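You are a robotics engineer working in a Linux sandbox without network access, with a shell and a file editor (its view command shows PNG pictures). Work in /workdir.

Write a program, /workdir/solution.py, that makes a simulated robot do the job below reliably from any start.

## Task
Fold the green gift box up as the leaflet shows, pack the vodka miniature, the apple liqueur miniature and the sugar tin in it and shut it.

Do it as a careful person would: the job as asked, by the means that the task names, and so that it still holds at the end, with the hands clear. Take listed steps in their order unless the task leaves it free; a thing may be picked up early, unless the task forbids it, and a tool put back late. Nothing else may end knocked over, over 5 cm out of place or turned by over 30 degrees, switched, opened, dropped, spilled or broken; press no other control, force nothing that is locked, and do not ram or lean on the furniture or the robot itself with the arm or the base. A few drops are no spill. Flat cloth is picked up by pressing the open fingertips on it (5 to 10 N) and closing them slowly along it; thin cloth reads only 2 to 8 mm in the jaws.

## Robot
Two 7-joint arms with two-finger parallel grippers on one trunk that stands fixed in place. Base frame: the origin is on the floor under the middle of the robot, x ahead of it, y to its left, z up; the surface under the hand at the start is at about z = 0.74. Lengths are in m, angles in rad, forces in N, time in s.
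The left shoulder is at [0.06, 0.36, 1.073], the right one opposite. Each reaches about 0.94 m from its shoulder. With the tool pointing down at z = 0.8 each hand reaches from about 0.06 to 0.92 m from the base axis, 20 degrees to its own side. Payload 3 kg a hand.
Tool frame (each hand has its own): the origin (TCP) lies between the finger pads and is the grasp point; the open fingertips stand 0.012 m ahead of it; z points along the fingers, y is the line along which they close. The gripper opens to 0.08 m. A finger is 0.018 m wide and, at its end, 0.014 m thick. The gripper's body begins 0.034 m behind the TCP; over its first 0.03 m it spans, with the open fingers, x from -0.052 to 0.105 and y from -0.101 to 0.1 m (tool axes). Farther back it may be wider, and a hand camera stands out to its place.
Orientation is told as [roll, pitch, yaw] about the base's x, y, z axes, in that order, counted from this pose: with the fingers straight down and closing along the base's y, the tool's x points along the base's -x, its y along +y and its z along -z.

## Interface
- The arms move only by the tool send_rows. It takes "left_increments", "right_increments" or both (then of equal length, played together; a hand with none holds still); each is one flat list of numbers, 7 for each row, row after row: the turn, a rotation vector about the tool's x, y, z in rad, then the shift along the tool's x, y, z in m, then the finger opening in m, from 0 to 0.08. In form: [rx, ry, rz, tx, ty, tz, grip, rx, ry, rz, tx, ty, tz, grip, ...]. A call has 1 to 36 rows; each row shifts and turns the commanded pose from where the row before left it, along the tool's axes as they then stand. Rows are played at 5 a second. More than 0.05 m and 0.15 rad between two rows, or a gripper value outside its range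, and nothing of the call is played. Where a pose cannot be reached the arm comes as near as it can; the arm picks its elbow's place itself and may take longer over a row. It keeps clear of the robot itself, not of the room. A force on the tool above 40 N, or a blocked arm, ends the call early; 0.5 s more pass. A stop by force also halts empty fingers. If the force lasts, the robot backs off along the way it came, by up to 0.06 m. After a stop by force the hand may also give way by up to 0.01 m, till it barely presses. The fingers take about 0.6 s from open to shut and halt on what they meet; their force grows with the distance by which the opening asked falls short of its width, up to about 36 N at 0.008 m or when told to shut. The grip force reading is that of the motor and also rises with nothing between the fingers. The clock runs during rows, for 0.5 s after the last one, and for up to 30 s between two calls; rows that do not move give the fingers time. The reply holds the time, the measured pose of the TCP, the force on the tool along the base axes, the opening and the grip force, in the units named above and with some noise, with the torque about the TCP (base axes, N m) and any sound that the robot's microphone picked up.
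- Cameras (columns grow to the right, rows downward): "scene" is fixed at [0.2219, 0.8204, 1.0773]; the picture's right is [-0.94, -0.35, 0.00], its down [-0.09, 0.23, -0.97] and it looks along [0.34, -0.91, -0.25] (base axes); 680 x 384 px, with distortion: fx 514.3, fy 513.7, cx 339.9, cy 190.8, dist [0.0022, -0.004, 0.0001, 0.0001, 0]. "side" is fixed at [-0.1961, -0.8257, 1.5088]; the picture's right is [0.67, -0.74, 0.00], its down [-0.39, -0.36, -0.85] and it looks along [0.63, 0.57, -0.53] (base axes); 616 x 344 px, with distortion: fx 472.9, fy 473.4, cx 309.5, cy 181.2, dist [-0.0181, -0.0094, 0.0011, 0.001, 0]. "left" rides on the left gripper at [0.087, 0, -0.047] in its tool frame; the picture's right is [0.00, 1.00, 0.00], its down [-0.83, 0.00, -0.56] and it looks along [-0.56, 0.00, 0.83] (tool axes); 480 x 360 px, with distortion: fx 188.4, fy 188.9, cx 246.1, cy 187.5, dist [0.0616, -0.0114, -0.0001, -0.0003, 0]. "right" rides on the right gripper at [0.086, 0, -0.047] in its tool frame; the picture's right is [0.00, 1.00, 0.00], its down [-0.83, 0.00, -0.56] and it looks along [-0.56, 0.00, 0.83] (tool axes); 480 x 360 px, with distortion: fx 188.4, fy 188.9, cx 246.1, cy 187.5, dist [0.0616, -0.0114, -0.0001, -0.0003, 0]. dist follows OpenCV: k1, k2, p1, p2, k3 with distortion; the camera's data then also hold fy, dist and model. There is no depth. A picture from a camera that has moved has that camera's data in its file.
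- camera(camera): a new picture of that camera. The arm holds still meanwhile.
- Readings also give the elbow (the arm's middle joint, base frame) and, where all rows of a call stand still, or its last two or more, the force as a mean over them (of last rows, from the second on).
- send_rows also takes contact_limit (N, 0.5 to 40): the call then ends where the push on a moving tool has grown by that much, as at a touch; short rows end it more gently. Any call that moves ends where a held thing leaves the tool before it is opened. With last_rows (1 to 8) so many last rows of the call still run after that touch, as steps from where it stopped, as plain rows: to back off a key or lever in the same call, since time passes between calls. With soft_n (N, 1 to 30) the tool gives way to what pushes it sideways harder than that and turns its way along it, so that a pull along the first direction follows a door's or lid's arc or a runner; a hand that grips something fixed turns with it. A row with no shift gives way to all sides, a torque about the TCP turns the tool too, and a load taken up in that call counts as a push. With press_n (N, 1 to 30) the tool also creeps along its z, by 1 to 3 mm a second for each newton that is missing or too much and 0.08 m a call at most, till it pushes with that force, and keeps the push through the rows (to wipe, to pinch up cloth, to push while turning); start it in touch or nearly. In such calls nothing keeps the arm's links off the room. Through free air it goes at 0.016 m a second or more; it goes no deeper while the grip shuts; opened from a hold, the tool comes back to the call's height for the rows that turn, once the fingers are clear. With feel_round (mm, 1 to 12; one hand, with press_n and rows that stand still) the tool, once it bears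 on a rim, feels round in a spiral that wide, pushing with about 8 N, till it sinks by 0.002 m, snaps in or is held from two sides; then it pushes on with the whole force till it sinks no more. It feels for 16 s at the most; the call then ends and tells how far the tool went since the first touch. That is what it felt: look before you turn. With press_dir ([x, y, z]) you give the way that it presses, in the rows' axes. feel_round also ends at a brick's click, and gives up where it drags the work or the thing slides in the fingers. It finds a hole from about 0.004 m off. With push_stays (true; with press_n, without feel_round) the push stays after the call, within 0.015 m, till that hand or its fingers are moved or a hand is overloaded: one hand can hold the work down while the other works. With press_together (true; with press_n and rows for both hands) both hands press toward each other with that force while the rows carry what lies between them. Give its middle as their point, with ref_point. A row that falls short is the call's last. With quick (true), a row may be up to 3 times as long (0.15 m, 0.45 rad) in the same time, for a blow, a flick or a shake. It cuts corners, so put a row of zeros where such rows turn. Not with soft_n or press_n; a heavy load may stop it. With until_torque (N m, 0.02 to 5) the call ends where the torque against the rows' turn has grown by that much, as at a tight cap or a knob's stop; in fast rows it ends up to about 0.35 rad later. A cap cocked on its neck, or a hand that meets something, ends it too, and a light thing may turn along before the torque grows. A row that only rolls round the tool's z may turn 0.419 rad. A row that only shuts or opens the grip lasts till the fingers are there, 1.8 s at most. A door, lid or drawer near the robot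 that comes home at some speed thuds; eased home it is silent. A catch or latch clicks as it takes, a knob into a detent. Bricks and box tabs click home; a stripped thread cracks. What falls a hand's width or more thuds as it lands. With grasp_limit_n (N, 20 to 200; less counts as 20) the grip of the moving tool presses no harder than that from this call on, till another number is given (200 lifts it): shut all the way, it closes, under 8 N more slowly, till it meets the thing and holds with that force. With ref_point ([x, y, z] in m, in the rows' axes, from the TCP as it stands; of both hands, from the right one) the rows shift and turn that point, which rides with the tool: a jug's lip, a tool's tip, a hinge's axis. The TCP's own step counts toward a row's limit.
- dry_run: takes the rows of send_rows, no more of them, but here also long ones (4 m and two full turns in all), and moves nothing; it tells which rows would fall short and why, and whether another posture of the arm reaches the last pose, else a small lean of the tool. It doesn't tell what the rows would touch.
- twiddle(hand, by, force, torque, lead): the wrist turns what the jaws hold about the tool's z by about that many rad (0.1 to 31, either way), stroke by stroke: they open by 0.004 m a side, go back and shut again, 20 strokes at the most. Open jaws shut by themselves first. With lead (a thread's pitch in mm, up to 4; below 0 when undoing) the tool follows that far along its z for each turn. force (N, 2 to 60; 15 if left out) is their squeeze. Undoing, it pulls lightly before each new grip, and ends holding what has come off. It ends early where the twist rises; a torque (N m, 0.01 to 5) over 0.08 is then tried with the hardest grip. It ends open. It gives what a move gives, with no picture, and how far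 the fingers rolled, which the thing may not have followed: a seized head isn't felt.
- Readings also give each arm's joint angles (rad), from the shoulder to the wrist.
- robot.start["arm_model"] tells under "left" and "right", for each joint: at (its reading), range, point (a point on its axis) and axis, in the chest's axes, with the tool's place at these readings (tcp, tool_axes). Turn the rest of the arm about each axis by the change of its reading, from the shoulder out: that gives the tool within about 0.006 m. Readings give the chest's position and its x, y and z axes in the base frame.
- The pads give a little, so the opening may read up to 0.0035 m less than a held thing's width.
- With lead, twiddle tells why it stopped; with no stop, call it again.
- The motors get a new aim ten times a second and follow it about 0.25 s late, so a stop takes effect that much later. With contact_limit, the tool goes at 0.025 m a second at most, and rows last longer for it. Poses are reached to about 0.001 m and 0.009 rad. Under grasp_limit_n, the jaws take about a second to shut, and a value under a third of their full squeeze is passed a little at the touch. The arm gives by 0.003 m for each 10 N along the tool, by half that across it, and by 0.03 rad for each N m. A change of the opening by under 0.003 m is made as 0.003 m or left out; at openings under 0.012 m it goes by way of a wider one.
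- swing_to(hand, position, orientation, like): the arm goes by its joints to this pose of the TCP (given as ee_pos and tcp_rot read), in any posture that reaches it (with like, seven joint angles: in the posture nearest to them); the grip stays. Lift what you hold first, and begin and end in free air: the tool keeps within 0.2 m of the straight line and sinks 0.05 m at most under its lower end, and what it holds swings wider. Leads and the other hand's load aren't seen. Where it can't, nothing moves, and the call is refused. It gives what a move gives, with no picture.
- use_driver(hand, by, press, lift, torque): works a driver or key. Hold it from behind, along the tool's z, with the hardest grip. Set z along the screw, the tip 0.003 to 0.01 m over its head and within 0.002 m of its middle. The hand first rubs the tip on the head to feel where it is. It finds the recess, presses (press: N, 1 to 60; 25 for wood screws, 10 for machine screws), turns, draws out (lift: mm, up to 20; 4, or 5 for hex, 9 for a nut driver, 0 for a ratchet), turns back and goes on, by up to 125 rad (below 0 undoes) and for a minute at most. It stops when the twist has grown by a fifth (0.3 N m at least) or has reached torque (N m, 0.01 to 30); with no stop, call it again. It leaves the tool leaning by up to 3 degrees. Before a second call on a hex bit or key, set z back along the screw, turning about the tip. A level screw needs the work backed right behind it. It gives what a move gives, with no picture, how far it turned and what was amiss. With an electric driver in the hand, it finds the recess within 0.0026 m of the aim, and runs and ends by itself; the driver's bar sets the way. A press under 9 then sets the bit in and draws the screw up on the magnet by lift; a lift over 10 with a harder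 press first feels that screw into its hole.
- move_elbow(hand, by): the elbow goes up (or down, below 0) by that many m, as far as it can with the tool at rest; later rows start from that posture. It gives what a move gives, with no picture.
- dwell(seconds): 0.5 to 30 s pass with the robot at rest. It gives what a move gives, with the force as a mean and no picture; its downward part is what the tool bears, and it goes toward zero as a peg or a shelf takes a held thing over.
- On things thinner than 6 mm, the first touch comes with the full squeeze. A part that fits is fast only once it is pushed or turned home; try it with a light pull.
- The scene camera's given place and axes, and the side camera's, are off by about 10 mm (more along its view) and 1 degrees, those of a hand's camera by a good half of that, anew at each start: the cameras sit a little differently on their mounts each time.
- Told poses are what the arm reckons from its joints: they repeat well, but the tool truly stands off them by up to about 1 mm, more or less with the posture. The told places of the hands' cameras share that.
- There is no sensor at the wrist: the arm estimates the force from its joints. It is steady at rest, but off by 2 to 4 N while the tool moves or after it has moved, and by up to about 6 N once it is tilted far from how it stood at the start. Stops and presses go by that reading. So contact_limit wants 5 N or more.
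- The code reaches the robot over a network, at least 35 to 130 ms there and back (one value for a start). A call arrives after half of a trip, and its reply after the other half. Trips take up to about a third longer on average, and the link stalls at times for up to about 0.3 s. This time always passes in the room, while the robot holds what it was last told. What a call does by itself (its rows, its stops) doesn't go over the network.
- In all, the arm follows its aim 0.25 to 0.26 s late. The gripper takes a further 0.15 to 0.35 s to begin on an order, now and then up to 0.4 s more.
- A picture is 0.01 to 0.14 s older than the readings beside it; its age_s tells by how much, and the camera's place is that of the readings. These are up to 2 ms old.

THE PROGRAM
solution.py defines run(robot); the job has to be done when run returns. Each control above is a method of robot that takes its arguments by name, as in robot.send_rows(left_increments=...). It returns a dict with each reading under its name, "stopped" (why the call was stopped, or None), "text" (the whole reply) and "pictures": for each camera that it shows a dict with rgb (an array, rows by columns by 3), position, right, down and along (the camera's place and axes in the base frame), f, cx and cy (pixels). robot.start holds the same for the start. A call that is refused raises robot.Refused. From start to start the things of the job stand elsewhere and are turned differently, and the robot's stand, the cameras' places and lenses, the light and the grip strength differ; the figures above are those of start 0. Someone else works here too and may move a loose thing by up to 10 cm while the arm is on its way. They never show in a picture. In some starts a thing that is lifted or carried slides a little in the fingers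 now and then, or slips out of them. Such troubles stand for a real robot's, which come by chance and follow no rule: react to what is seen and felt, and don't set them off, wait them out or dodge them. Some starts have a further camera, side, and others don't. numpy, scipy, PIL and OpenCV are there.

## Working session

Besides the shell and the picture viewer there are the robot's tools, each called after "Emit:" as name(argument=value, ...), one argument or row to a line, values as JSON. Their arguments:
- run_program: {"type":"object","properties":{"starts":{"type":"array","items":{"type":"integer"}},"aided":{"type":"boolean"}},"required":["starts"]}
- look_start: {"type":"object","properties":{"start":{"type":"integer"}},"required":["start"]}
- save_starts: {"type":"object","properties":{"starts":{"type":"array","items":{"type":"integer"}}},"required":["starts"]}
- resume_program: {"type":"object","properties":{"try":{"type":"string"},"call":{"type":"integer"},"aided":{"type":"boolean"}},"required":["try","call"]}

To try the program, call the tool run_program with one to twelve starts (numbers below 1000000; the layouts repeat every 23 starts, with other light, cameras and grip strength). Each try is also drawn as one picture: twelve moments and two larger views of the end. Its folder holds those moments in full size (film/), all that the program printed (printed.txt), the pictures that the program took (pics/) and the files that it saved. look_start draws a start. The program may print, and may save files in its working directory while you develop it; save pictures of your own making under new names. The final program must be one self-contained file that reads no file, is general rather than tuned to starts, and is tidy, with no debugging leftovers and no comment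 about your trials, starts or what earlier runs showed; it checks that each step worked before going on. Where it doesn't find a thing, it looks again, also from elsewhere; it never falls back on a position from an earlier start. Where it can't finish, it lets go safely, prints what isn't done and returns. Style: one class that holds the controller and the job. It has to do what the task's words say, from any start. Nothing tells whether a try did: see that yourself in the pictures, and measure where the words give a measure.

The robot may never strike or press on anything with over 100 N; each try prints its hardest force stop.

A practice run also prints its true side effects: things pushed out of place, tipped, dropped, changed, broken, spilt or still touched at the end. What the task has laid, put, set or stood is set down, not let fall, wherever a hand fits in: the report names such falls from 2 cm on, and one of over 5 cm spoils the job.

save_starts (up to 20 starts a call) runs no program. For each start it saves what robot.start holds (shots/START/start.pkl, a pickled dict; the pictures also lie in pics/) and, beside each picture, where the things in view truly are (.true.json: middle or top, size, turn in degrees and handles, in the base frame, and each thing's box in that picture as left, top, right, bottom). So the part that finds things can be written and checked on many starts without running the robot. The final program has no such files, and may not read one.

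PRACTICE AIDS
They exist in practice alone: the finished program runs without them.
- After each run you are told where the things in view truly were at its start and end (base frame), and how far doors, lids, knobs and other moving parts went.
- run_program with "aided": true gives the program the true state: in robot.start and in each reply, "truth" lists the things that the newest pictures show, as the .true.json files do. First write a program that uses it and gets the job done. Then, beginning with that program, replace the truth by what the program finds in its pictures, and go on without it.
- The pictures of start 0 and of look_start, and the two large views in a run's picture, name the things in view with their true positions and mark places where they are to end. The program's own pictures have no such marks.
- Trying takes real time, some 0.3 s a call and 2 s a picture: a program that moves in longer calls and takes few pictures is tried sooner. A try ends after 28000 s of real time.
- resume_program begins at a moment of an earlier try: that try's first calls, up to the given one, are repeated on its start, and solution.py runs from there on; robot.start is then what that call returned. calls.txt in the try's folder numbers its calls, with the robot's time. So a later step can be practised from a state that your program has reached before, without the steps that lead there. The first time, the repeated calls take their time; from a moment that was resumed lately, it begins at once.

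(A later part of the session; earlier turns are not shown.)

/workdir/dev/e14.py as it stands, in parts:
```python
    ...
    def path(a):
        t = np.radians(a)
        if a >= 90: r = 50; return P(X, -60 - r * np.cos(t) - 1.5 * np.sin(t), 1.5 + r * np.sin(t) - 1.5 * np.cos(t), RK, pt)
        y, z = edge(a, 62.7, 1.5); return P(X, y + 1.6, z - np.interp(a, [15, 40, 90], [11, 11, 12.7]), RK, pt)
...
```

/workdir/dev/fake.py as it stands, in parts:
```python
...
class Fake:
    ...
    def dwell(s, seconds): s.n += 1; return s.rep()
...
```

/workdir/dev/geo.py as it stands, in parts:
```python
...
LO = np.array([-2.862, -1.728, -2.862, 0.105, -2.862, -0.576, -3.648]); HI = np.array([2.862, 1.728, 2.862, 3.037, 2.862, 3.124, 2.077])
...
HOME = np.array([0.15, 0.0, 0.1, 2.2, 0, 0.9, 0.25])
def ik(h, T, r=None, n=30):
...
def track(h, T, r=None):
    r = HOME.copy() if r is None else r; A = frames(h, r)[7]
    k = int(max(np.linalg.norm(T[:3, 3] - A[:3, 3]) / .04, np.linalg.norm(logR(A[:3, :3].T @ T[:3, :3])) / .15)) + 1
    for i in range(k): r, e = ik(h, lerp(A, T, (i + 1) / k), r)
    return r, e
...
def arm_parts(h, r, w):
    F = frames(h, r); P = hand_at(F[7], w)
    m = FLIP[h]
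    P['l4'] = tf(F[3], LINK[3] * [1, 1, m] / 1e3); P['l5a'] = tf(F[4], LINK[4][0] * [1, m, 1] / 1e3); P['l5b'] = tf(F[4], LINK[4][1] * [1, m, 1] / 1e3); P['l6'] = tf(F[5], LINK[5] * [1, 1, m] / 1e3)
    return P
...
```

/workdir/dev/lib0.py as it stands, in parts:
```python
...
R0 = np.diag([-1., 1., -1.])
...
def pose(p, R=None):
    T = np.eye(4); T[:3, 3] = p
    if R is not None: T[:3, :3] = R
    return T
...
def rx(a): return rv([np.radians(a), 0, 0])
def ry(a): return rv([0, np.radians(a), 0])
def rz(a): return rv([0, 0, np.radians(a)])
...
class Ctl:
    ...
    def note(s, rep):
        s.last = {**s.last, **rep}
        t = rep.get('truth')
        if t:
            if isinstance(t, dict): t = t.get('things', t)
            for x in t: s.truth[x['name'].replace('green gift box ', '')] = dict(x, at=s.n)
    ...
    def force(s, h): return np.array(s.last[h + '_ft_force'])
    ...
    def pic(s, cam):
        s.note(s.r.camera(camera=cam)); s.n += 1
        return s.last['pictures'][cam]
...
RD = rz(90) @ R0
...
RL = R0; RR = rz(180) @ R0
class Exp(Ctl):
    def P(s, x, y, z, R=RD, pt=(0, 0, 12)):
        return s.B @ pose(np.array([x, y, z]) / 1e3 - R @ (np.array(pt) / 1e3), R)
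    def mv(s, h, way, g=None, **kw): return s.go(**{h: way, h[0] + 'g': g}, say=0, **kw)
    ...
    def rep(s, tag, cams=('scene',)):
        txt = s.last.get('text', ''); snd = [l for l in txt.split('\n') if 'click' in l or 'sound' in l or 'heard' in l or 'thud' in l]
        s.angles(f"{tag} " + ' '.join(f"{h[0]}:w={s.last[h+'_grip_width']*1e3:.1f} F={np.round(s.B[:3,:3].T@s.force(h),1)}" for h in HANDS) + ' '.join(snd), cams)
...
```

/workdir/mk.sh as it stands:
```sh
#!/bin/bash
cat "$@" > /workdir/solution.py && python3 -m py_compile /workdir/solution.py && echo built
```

View /workdir/v/m.png

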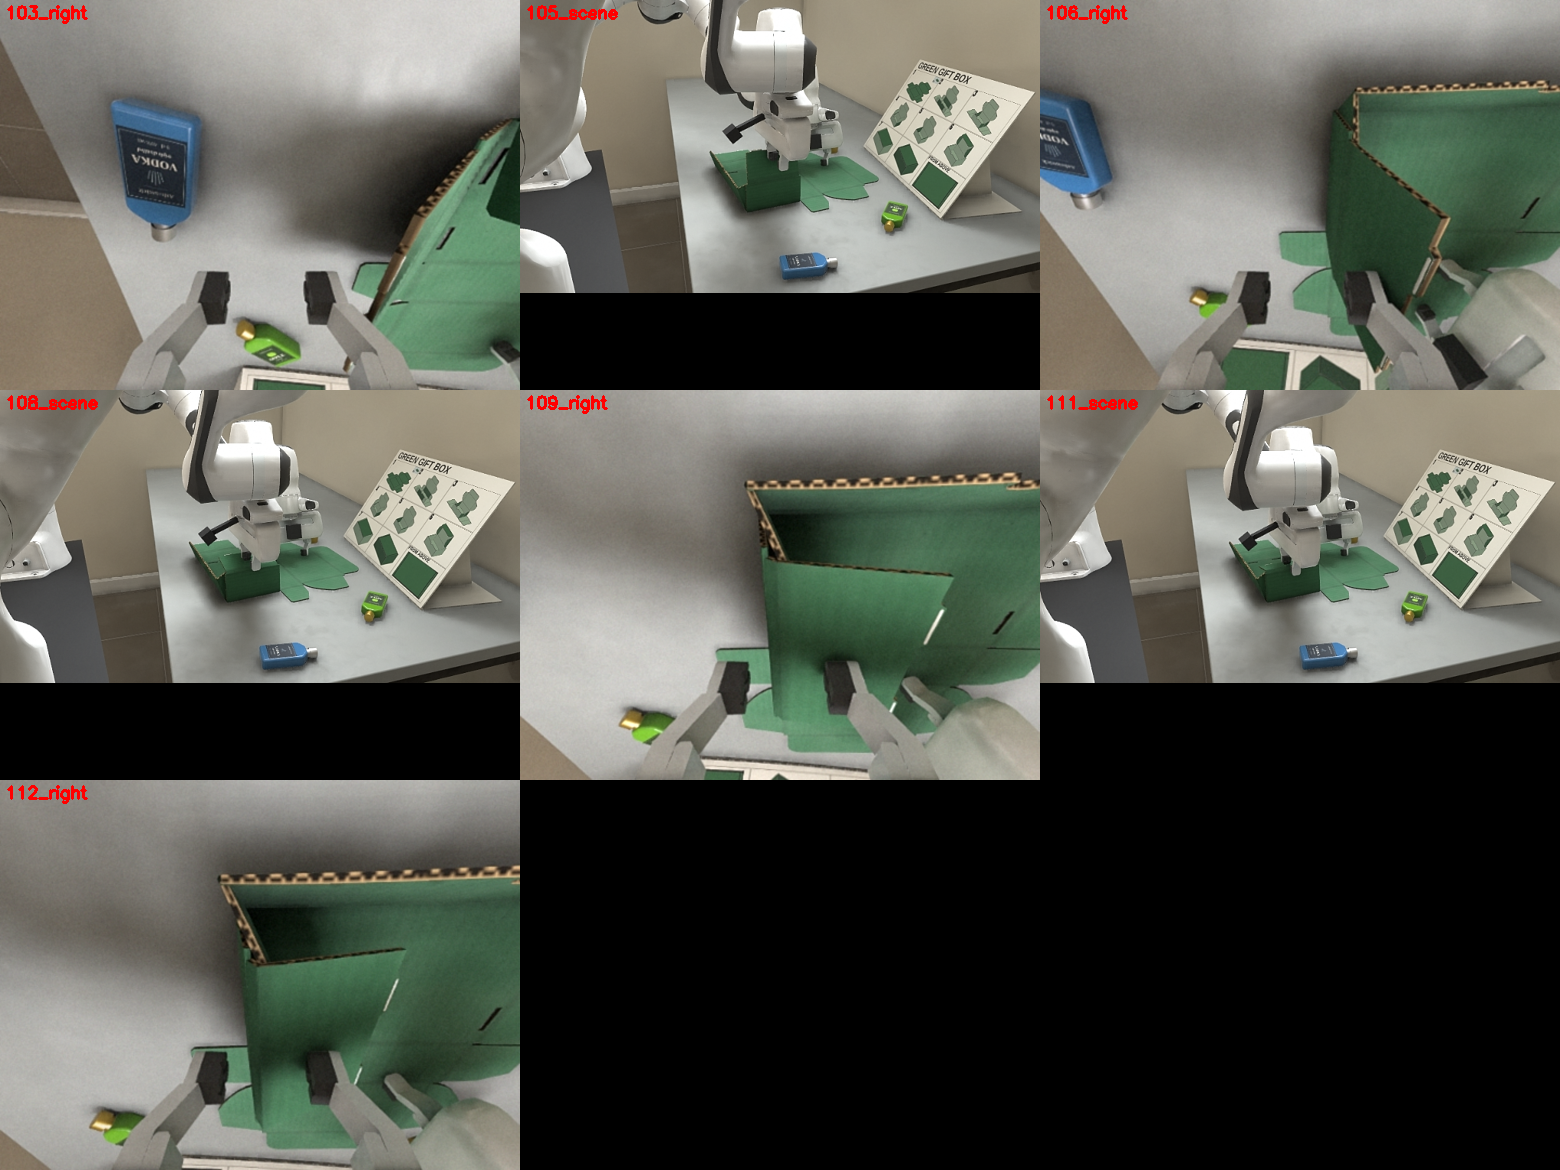

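```bash
cd /workdir
cat > dev/p1.py <<'EOF'
import sys; sys.path.insert(0,'/workdir/dev')
from geo import *
from lib0 import RD, RL, RR, chain
np.set_printoptions(precision=2, suppress=True)
def tool(x,y,z,R,pt=(0,0,0)): return pose(np.array([x,y,z])/1e3-R@(np.array(pt)/1e3),R)
def flip(b):
    p=np.array([0,.0616,.0015]); R=rx(-b); return pose(p-R@p,R)
def OUT(h,T):
    yaw=Rot.from_matrix(T[:3,:3]@R0).as_euler('xyz')[2]
    return ik(h,T,[-0.8,0.7,1.15,2.3,-0.85,0.65,0.9+(yaw if h=='left' else -yaw)],100)
for X in (0.40,0.46,0.52):
  for Y in (0.0,0.08):
    B=pose([X,Y,.74],rz(-90))
    for nm,Rh in (('camin',RR),('camout',RL)):
      for phi in (0,30):
        G=tool(-55,-61.6,52,ry(-phi)@Rh)
        for post in ('home','out'):
            q,e=(track('left',B@G) if post=='home' else OUT('left',B@G))
            if nm=='camin' and post=='out': q,e=ik('left',B@G,[-0.8,0.7,1.15,2.3,-0.85,0.65,0.9+1.57],100)
            worst=e; marg=9
            for b in range(0,91,6):
                q,e=ik('left',B@flip(b)@G,q); worst=max(worst,e); marg=min(marg,np.min(np.minimum(q-LO,HI-q)))
            A=arm_parts('left',q,.003); low=min((round((V[:,2].min()-.74)*1e3),k) for k,V in A.items())
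            far=max(V[:,0].max() for V in A.values())
            if Y==0: print(X,Y,nm,phi,post,'err %.3f marg %.2f'%(worst,marg),q,low,'far %.2f'%far)
EOF
python3 dev/p1.py
```

```text
0.4 0.0 camin 0 home err 0.003 marg 0.02 [ 0.63  1.59 -0.97  0.54  1.55  2.79  2.05] (21, 'body') far 0.80
0.4 0.0 camin 0 out err 0.007 marg 0.01 [ 0.69  1.59 -1.07  0.63  1.57  2.82  1.96] (22, 'body') far 0.80
0.4 0.0 camin 30 home err 0.000 marg 0.00 [ 0.41  1.03 -0.21  1.39  1.05  2.16  2.08] (21, 'body') far 0.78
0.4 0.0 camin 30 out err 0.000 marg 0.00 [ 0.41  1.03 -0.21  1.39  1.05  2.16  2.08] (21, 'body') far 0.78
0.4 0.0 camout 0 home err 0.000 marg 0.24 [ 0.18  1.48  0.52  0.62  0.33  2.48 -0.78] (25, 'body') far 0.80
0.4 0.0 camout 0 out err 0.000 marg 0.13 [ 0.05  1.6   0.96  0.64  0.01  2.45 -0.6 ] (25, 'body') far 0.80
0.4 0.0 camout 30 home err 0.000 marg 0.44 [ 0.12  1.02  0.19  1.42  0.82  1.98 -0.95] (25, 'body') far 0.78
0.4 0.0 camout 30 out err 0.000 marg 0.15 [-0.56  1.58  1.19  1.48 -0.02  1.69 -0.39] (25, 'body') far 0.78
0.46 0.0 camin 0 home err 0.058 marg 0.04 [ 0.59  1.59 -1.01  0.51  1.57  2.82  2.04] (30, 'body') far 0.81
0.46 0.0 camin 0 out err 0.057 marg 0.01 [ 0.57  1.59 -0.99  0.49  1.57  2.81  2.06] (30, 'body') far 0.81
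0.46 0.0 camin 30 home err 0.045 marg 0.00 [ 0.77  1.41 -1.04  1.05  1.75  2.62  2.07] (48, 'body') far 0.83
0.46 0.0 camin 30 out err 0.045 marg 0.00 [ 0.77  1.41 -1.03  1.05  1.75  2.62  2.07] (48, 'body') far 0.83
0.46 0.0 camout 0 home err 0.062 marg 0.07 [ 0.14  1.66  0.89  0.38  0.03  2.59 -0.62] (25, 'body') far 0.81
0.46 0.0 camout 0 out err 0.061 marg 0.06 [ 0.15  1.66  0.9   0.36  0.03  2.61 -0.62] (25, 'body') far 0.81
0.46 0.0 camout 30 home err 0.000 marg 0.48 [ 0.06  1.25  0.3   1.03  0.76  2.08 -0.77] (25, 'body') far 0.84
0.46 0.0 camout 30 out err 0.000 marg 0.11 [-0.36  1.62  1.17  1.08  0.02  1.89 -0.39] (25, 'body') far 0.84
0.52 0.0 camin 0 home err 0.153 marg 0.00 [0.33 1.49 0.2  0.41 0.33 2.7  2.08] (43, 'body') far 0.81
0.52 0.0 camin 0 out err 0.153 marg 0.00 [0.34 1.49 0.15 0.4  0.37 2.71 2.05] (43, 'body') far 0.81
0.52 0.0 camin 30 home err 0.109 marg 0.00 [ 0.6   1.29 -0.67  0.88  1.38  2.49  2.07] (64, 'body') far 0.84
0.52 0.0 camin 30 out err 0.108 marg 0.00 [ 0.6   1.3  -0.67  0.88  1.38  2.49  2.08] (65, 'body') far 0.85
0.52 0.0 camout 0 home err 0.120 marg 0.06 [ 0.16  1.67  0.83  0.29  0.04  2.66 -0.63] (27, 'body') far 0.82
0.52 0.0 camout 0 out err 0.122 marg 0.10 [ 0.1   1.63  0.86  0.41  0.02  2.6  -0.63] (28, 'body') far 0.82
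0.52 0.0 camout 30 home err 0.030 marg 0.00 [-0.02  1.73  1.12  0.39  0.1   2.23 -0.39] (24, 'body') far 0.88
0.52 0.0 camout 30 out err 0.032 marg 0.06 [-0.09  1.62  0.94  0.59  0.24  2.15 -0.45] (21, 'body') far 0.88
```

```bash
cd /workdir && cat > dev/p2.py <<'EOF'
import sys; sys.path.insert(0,'/workdir/dev')
from geo import *
from lib0 import RD, RL, RR, chain
np.set_printoptions(precision=2, suppress=True)
def tool(x,y,z,R,pt=(0,0,0)): return pose(np.array([x,y,z])/1e3-R@(np.array(pt)/1e3),R)
def flip(b):
    p=np.array([0,.0616,.0015]); R=rx(-b); return pose(p-R@p,R)
rng=np.random.default_rng(0)
def marg(q): return np.min(np.minimum(q-LO,HI-q))
def best(h,Ts,n=10):
    out=(-1,None,None)
    for k in range(n):
        q0=np.clip(HOME+rng.normal(0,1,7)*[.6,.6,.8,.5,1.5,.8,1.5],LO,HI)
        q,e=ik(h,Ts[0],q0,40)
        if e>1e-3: continue
        m=marg(q); qs=q
        for T in Ts[1:]:
            q,e=ik(h,T,q,15); m=min(m,marg(q))
            if e>1e-3: m=-1;break
        if m<0: continue
        A=arm_parts(h,qs,.003)
        if min(V[:,2].min() for k,V in A.items() if k[0]=='l')<.76: continue
        if m>out[0]: out=(m,qs,A)
    return out
import itertools
for yaw in (-90,-120,-150,180,150,120,90):
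  for X,Y in ((0.46,0),(0.54,0),(0.62,0)):
    B=pose([X,Y,.74],rz(yaw))
    for s in (1,-1):   # side rolled
      H,K=('left','right') if s*B[1,0]<0 or (abs(B[1,0])<.1 and s>0) else ('right','left')
      if abs(B[1,0])>.1 and s<0 : pass
      r=best(K,[B@flip(90)@tool(s*x,0,z,rx(25)@RD,(0,0,12)) for x,z in ((100,30),(90,70),(150,90),(230,70))],6)
      hs=[]
      for phi in (30,55):
        G=tool(-55*s,-61.6,52,ry(-phi*s)@(RL if s>0 else RR))
        hs.append(best(H,[B@flip(b)@G for b in range(90,-1,-15)],5)[0])
      if r[0]>0 and max(hs)>0: print(yaw,X,'side',s,'roller',K,'%.2f'%r[0],r[1],'holder',np.array(hs),flush=True)
EOF
time python3 dev/p2.py
```

```text
180 0.46 side -1 roller right 0.84 [0.2  0.6  0.02 2.14 1.58 1.07 0.45] holder [0.14 0.04]
180 0.54 side -1 roller right 0.67 [ 0.29  0.74 -0.11  1.87  1.55  1.16  0.59] holder [0.01 0.06]
150 0.46 side 1 roller left 0.74 [ 0.62  0.92  0.74  1.84 -1.11  1.88 -0.17] holder [-1.    0.04]
150 0.46 side -1 roller right 0.46 [-0.61  0.62  0.82  2.47  2.23  0.65 -0.11] holder [ 0.5 -1. ]
150 0.54 side 1 roller left 0.88 [ 1.19  0.78 -0.05  1.78 -0.8   1.49 -0.48] holder [-1.  0.]
150 0.54 side -1 roller right 0.70 [-0.66  0.82  0.9   2.22  2.07  0.45 -0.04] holder [ 0.1 -1. ]
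150 0.62 side -1 roller right 0.87 [-0.29  0.75  0.55  2.01  1.93  0.59  0.3 ] holder [0.7  0.01]
120 0.46 side 1 roller left 0.35 [ 0.54  0.61  0.72  2.39 -1.46  1.55 -0.22] holder [-1.    0.01]
120 0.54 side 1 roller left 0.37 [ 0.49  0.61  0.6   2.32 -1.57  1.46 -0.32] holder [-1.  0.]
90 0.46 side 1 roller left 0.02 [ 1.25  0.31 -0.19  2.73 -2.05  1.04 -0.07] holder [-1.    0.01]/workdir/dev/geo.py:36: RuntimeWarning: divide by zero encountered in scalar divide
  d *= min(1, 0.3 / np.abs(d).max()); bad = ((r + d < LO) | (r + d > HI)) & (free > 0)

real	0m5.477s
user	0m5.118s
sys	0m0.158s
```

```bash
cd /workdir
cat > dev/e19.py <<'EOF'
def run(robot):
    c = Exp(robot); P = c.P; c.B = pose([0.481, 0.068, 0.74], rz(-93.6))
    K = 'left'; sg = -1; RK = R0; W = 76; pt = (0, -sg * (W / 2 + 14), 12); X = 32 * sg
    def path(a):
        t = np.radians(a)
        if a >= 90: r = 50; return P(X, -60 - r * np.cos(t) - 1.5 * np.sin(t), 1.5 + r * np.sin(t) - 1.5 * np.cos(t), RK, pt)
        y = -61.6 - 62.7 * np.cos(t) - 1.5 * np.sin(t); z = 1.5 + 62.7 * np.sin(t) - 1.5 * np.cos(t)
        return P(X, y + 1.6, z - np.interp(a, [15, 40, 90], [11, 11, 12.7]), RK, pt)
    def fold(a1, hold):
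        c.mv(K, [path(a) for a in np.linspace(62, a1, 12)], step=.02); c.rep('in')
        for _ in range(hold): c.note(robot.dwell(seconds=30))
        if hold: c.rep('held')
        c.mv(K, [path(a) for a in np.linspace(a1, 62, 9)[1:]], step=.03); c.rep('rest')
    fold(144, 0); fold(144, 0); fold(144, 2); fold(156, 0); fold(164, 0)
EOF
./mk.sh dev/lib0.py dev/e19.py && python3 dev/fake.py 22
```

```text
built
22 calls 24 t 41
```

Emit:
resume_program(
  try="034_start22",
  call=30,
  aided=true,
)

```text
start 22: the program ran to its end; ended at 144 s after 23 calls; force stops 0; side effects: gift box lid is still touched; picture: runs/039_start22/film.png
truly, at the start (base frame, m): green gift box middle [0.477, 0.067, 0.741], turned -93.0 degrees; vodka miniature middle [0.439, -0.247, 0.75], turned -108.0 degrees; green gift box inside top [0.481, 0.067, 0.743], turned -93.0 degrees; apple liqueur miniature middle [0.673, -0.192, 0.75], turned 126.0 degrees; sugar tin middle [0.775, 0.191, 0.749], turned -144.0 degrees; green gift box left lid wing middle [0.669, 0.171, 0.741], turned to 0.0 degrees (shut 90.0, open 0.0); green gift box left back ear middle [0.576, 0.189, 0.741], turned to 0.0 degrees (shut 90.0, open 0.0); green gift box lid middle [0.661, 0.056, 0.741], turned to -0.0 degrees (shut 90.0, open 0.0); green gift box back wall middle [0.57, 0.061, 0.741], turned to -0.0 degrees (shut 90.0, open 0.0); green gift box right inner wall middle [0.465, -0.137, 0.741], turned to 0.0 degrees (shut 90.0, open 0.0); green gift box left outer wall middle [0.485, 0.202, 0.741], turned to 0.0 degrees (shut 90.0, open 0.0); green gift box left wall top middle [0.487, 0.236, 0.741], turned to 0.0 degrees (shut 90.0, open 0.0); green gift box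 right back ear middle [0.561, -0.066, 0.741], turned to 0.0 degrees (shut 90.0, open 0.0); green gift box left inner wall middle [0.489, 0.271, 0.741], turned to 0.0 degrees (shut 90.0, open 0.0); green gift box right wall top middle [0.467, -0.103, 0.741], turned to 0.0 degrees (shut 90.0, open 0.0); green gift box tuck flap middle [0.749, 0.051, 0.741], turned to -0.0 degrees (shut 90.0, open 0.0)
truly, at the end (base frame, m): green gift box middle [0.482, 0.068, 0.742], turned -94.0 degrees; vodka miniature middle [0.439, -0.247, 0.75], turned -108.0 degrees; green gift box inside top [0.486, 0.068, 0.743], turned -94.0 degrees; apple liqueur miniature middle [0.673, -0.192, 0.75], turned 126.0 degrees; sugar tin middle [0.775, 0.191, 0.749], turned -144.0 degrees; green gift box lid middle [0.666, 0.056, 0.741], turned to 0.0 degrees (shut 90.0, open 0.0); green gift box right lid wing middle [0.66, -0.059, 0.742], turned to 0.1 degrees (shut 90.0, open 0.0); green gift box front wall middle [0.418, 0.072, 0.773], turned to 85.8 degrees (shut 90.0, open 0.0); green gift box back wall middle [0.575, 0.062, 0.741], turned to -0.0 degrees (shut 90.0, open 0.0); green gift box tuck flap middle [0.754, 0.05, 0.742], turned to 0.0 degrees (shut 90.0, open 0.0); green gift box left front ear middle [0.423, 0.199, 0.771], turned to -7.0 degrees (shut 90.0, open 0.0); green gift box right back ear middle [0.565, -0.065, 0.742], turned to 0.0 degrees (shut 90.0, open 0.0); green gift box left lid wing middle [0.675, 0.171, 0.742], turned to 0.1 degrees (shut 90.0, open 0.0); green gift box right front ear middle [0.407, -0.055, 0.771], turned to -7.0 degrees (shut 90.0, open 0.0); green gift box left back ear middle [0.582, 0.189, 0.742], turned to 0.0 degrees (shut 90.0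, open 0.0); green gift box left outer wall middle [0.491, 0.203, 0.742], turned to -0.0 degrees (shut 90.0, open 0.0)
truly, parts that move: green gift box left lid wing turns from 90 (shut) to 0 (open) degrees: 0 at the start, 0 to 0.1 on the way, 0.1 at the end; green gift box left back ear turns from 90 (shut) to 0 (open) degrees: 0 at the start, 0 to 0 on the way, 0 at the end; green gift box lid turns from 90 (shut) to 0 (open) degrees: -0 at the start, -0 to -0 on the way, 0 at the end; green gift box back wall turns from 90 (shut) to 0 (open) degrees: -0 at the start, -0 to -0 on the way, -0 at the end; green gift box right inner wall turns from 90 (shut) to 0 (open) degrees: 0 at the start, 0 to 0 on the way, 0 at the end; green gift box left outer wall turns from 90 (shut) to 0 (open) degrees: 0 at the start, 0 to 0 on the way, -0 at the end; green gift box left wall top turns from 90 (shut) to 0 (open) degrees: 0 at the start, 0 to 0 on the way, 0 at the end; green gift box right back ear turns from 90 (shut) to 0 (open) degrees: 0 at the start, 0 to 0 on the way, 0 at the end
in l:w=73.7 F=[ -1.2 -10.1   5.7] r:w=79.8 F=[-0.   3.2 10.7] t=51.0 [0.481, 0.068, 0.741] -94.0 0 {'front wall': 139.7, 'left front ear': -5.5, 'right front ear': -5.5}
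rest l:w=76.0 F=[ 1.3  2.2 -0.4] r:w=79.8 F=[ 0.1  2.5 11.2] t=54.3 [0.481, 0.068, 0.742] -94.0 0 {'front wall': 76.8, 'left front ear': -0.9, 'right front ear': -0.9}
in l:w=73.7 F=[-1.5 -9.6  5.3] r:w=79.8 F=[-0.1  3.  10.9] t=58.1 [0.481, 0.068, 0.741] -94.0 0 {'front wall': 139.7, 'left front ear': -5.5, 'right front ear': -5.5}
rest l:w=76.0 F=[ 0.1  1.9 -1.2] r:w=79.8 F=[ 0.   2.7 11. ] t=61.3 [0.481, 0.068, 0.742] -94.0 0 {'front wall': 79.0, 'left front ear': -0.9, 'right front ear': -0.9}
in l:w=73.7 F=[ 0.  -8.4  6.2] r:w=79.8 F=[-0.3  3.  10.5] t=65.2 [0.481, 0.068, 0.741] -94.0 0 {'front wall': 139.5, 'left front ear': -5.1, 'right front ear': -5.1}
held l:w=74.5 F=[ 0.7 -6.1  4.4] r:w=79.8 F=[ 0.   2.9 10.9] t=126.4 [0.481, 0.068, 0.741] -94.0 0 {'front wall': 141.2, 'left front ear': -10.3, 'right front ear': -10.3}
rest l:w=76.0 F=[ 0.2  1.  -0.5] r:w=79.8 F=[ 0.4  2.5 11.2] t=129.6 [0.481, 0.068, 0.742] -94.0 0 {'front wall': 84.2, 'left front ear': -0.9, 'right front ear': -0.9}
in l:w=73.0 F=[ -3.4 -12.6  17.4] r:w=79.0 F=[ 0.4  3.7 10.6] t=133.4 [0.482, 0.068, 0.741] -94.0 0 {'front wall': 143.8, 'left front ear': -12.5, 'right front ear': -12.5}
rest l:w=76.0 F=[ 0.6  1.4 -0.2] r:w=79.0 F=[ 0.4  2.8 10.8] t=136.7 [0.482, 0.068, 0.742] -94.0 0 {'front wall': 84.8, 'left front ear': -2.9, 'right front ear': -2.9}
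in l:w=72.2 F=[ -5.9 -16.5  25. ] r:w=79.0 F=[ 0.   4.3 10.1] t=140.5 [0.482, 0.068, 0.741] -94.0 0 {'front wall': 146.4, 'left front ear': -18.4, 'right front ear': -18.4}
rest l:w=76.0 F=[ 0.5  2.1 -0.7] r:w=79.0 F=[ 0.6  2.8 11.1] t=143.8 [0.482, 0.068, 0.742] -94.0 0 {'front wall': 85.8, 'left front ear': -7.0, 'right front ear': -7.0}
```

```bash
cd /workdir
cat > dev/e20.py <<'EOF'
def run(robot):
    c = Exp(robot); P = c.P; c.B = pose([0.481, 0.068, 0.74], rz(-93.6))
    K = 'left'; sg = -1; RK = R0; W = 76; pt = (0, -sg * (W / 2 + 14), 12); X = 32 * sg
    def path(a):
        t = np.radians(a)
        if a >= 90: r = 50; return P(X, -60 - r * np.cos(t) - 1.5 * np.sin(t), 1.5 + r * np.sin(t) - 1.5 * np.cos(t), RK, pt)
        y = -61.6 - 62.7 * np.cos(t) - 1.5 * np.sin(t); z = 1.5 + 62.7 * np.sin(t) - 1.5 * np.cos(t)
        return P(X, y + 1.6, z - np.interp(a, [15, 40, 90], [11, 11, 12.7]), RK, pt)
    def ang():
        c.pic('scene'); return c.truth['front wall']['now'], c.truth['right front ear']['now']
    def fold(a1, hold):
        c.mv(K, [path(a) for a in np.linspace(62, a1, 12)], step=.02); a = ang()
        for h in hold: c.note(robot.dwell(seconds=h))
        b = ang(); f = np.round(c.B[:3, :3].T @ c.force(K))
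        c.mv(K, [path(a) for a in np.linspace(a1, 62, 9)[1:]], step=.03); print(a1, hold, a, b, f, 'rest', ang())
    for hold in ([3], [6], [12], [24], [30, 18], [30, 30, 30]): fold(158, hold)
    for _ in range(3): c.note(robot.dwell(seconds=30)); print('later', ang())
EOF
./mk.sh dev/lib0.py dev/e20.py
```

```text
built
```

Emit:
resume_program(
  try="034_start22",
  call=30,
  aided=true,
)

```text
start 22: the program ran to its end; ended at 370 s after 45 calls; force stops 0; side effects: gift box lid is still touched; picture: runs/040_start22/film.png
truly, at the start (base frame, m): green gift box middle [0.477, 0.067, 0.741], turned -93.0 degrees; vodka miniature middle [0.439, -0.247, 0.75], turned -108.0 degrees; green gift box inside top [0.481, 0.067, 0.743], turned -93.0 degrees; apple liqueur miniature middle [0.673, -0.192, 0.75], turned 126.0 degrees; sugar tin middle [0.775, 0.191, 0.749], turned -144.0 degrees; green gift box left lid wing middle [0.669, 0.171, 0.741], turned to 0.0 degrees (shut 90.0, open 0.0); green gift box left back ear middle [0.576, 0.189, 0.741], turned to 0.0 degrees (shut 90.0, open 0.0); green gift box lid middle [0.661, 0.056, 0.741], turned to -0.0 degrees (shut 90.0, open 0.0); green gift box back wall middle [0.57, 0.061, 0.741], turned to -0.0 degrees (shut 90.0, open 0.0); green gift box right inner wall middle [0.465, -0.137, 0.741], turned to 0.0 degrees (shut 90.0, open 0.0); green gift box left outer wall middle [0.485, 0.202, 0.741], turned to 0.0 degrees (shut 90.0, open 0.0); green gift box left wall top middle [0.487, 0.236, 0.741], turned to 0.0 degrees (shut 90.0, open 0.0); green gift box right back ear middle [0.561, -0.066, 0.741], turned to 0.0 degrees (shut 90.0, open 0.0); green gift box left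 inner wall middle [0.489, 0.271, 0.741], turned to 0.0 degrees (shut 90.0, open 0.0); green gift box right wall top middle [0.467, -0.103, 0.741], turned to 0.0 degrees (shut 90.0, open 0.0); green gift box tuck flap middle [0.749, 0.051, 0.741], turned to -0.0 degrees (shut 90.0, open 0.0)
truly, at the end (base frame, m): green gift box middle [0.482, 0.068, 0.742], turned -94.0 degrees; vodka miniature middle [0.439, -0.247, 0.75], turned -108.0 degrees; green gift box inside top [0.486, 0.068, 0.743], turned -94.0 degrees; apple liqueur miniature middle [0.673, -0.192, 0.75], turned 126.0 degrees; sugar tin middle [0.775, 0.191, 0.749], turned -144.0 degrees; green gift box lid middle [0.666, 0.056, 0.741], turned to 0.0 degrees (shut 90.0, open 0.0); green gift box right lid wing middle [0.66, -0.059, 0.742], turned to 0.1 degrees (shut 90.0, open 0.0); green gift box front wall middle [0.422, 0.072, 0.773], turned to 92.4 degrees (shut 90.0, open 0.0); green gift box back wall middle [0.575, 0.062, 0.741], turned to -0.0 degrees (shut 90.0, open 0.0); green gift box tuck flap middle [0.754, 0.05, 0.742], turned to 0.0 degrees (shut 90.0, open 0.0); green gift box left front ear middle [0.417, 0.197, 0.772], turned to -28.8 degrees (shut 90.0, open 0.0); green gift box right back ear middle [0.565, -0.065, 0.742], turned to 0.0 degrees (shut 90.0, open 0.0); green gift box left lid wing middle [0.675, 0.171, 0.742], turned to 0.0 degrees (shut 90.0, open 0.0); green gift box right front ear middle [0.401, -0.051, 0.772], turned to -28.8 degrees (shut 90.0, open 0.0); green gift box left back ear middle [0.582, 0.189, 0.742], turned to 0.0 degrees (shut 90.0, open 0.0); green gift box left outer wall middle [0.491, 0.203, 0.742], turned to -0.0 degrees (shut 90.0,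 open 0.0)
truly, parts that move: green gift box left lid wing turns from 90 (shut) to 0 (open) degrees: 0 at the start, 0 to 0 on the way, 0 at the end; green gift box left back ear turns from 90 (shut) to 0 (open) degrees: 0 at the start, 0 to 0 on the way, 0 at the end; green gift box lid turns from 90 (shut) to 0 (open) degrees: -0 at the start, -0 to -0 on the way, 0 at the end; green gift box back wall turns from 90 (shut) to 0 (open) degrees: -0 at the start, -0 to -0 on the way, -0 at the end; green gift box right inner wall turns from 90 (shut) to 0 (open) degrees: 0 at the start, 0 to 0 on the way, 0 at the end; green gift box left outer wall turns from 90 (shut) to 0 (open) degrees: 0 at the start, 0 to 0 on the way, -0 at the end; green gift box left wall top turns from 90 (shut) to 0 (open) degrees: 0 at the start, 0 to 0 on the way, 0 at the end; green gift box right back ear turns from 90 (shut) to 0 (open) degrees: 0 at the start, 0 to 0 on the way, 0 at the end
158 [3] (144.7, -14.0) (150.0, -32.7) [ -3. -11.  13.] rest (86.2, -12.9)
158 [6] (147.7, -23.9) (153.4, -47.6) [-2. -7.  8.] rest (90.6, -22.0)
158 [12] (149.5, -30.1) (154.4, -52.2) [-1. -8.  5.] rest (92.2, -28.0)
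158 [24] (150.5, -35.0) (154.5, -52.7) [-1. -8.  6.] rest (92.4, -28.7)
158 [30, 18] (150.6, -35.7) (154.3, -52.1) [-2. -7.  6.] rest (92.4, -28.7)
158 [30, 30, 30] (150.5, -35.6) (154.4, -52.5) [-0. -7.  6.] rest (92.4, -28.8)
later (92.4, -28.8)
later (92.4, -28.8)
later (92.4, -28.8)
```

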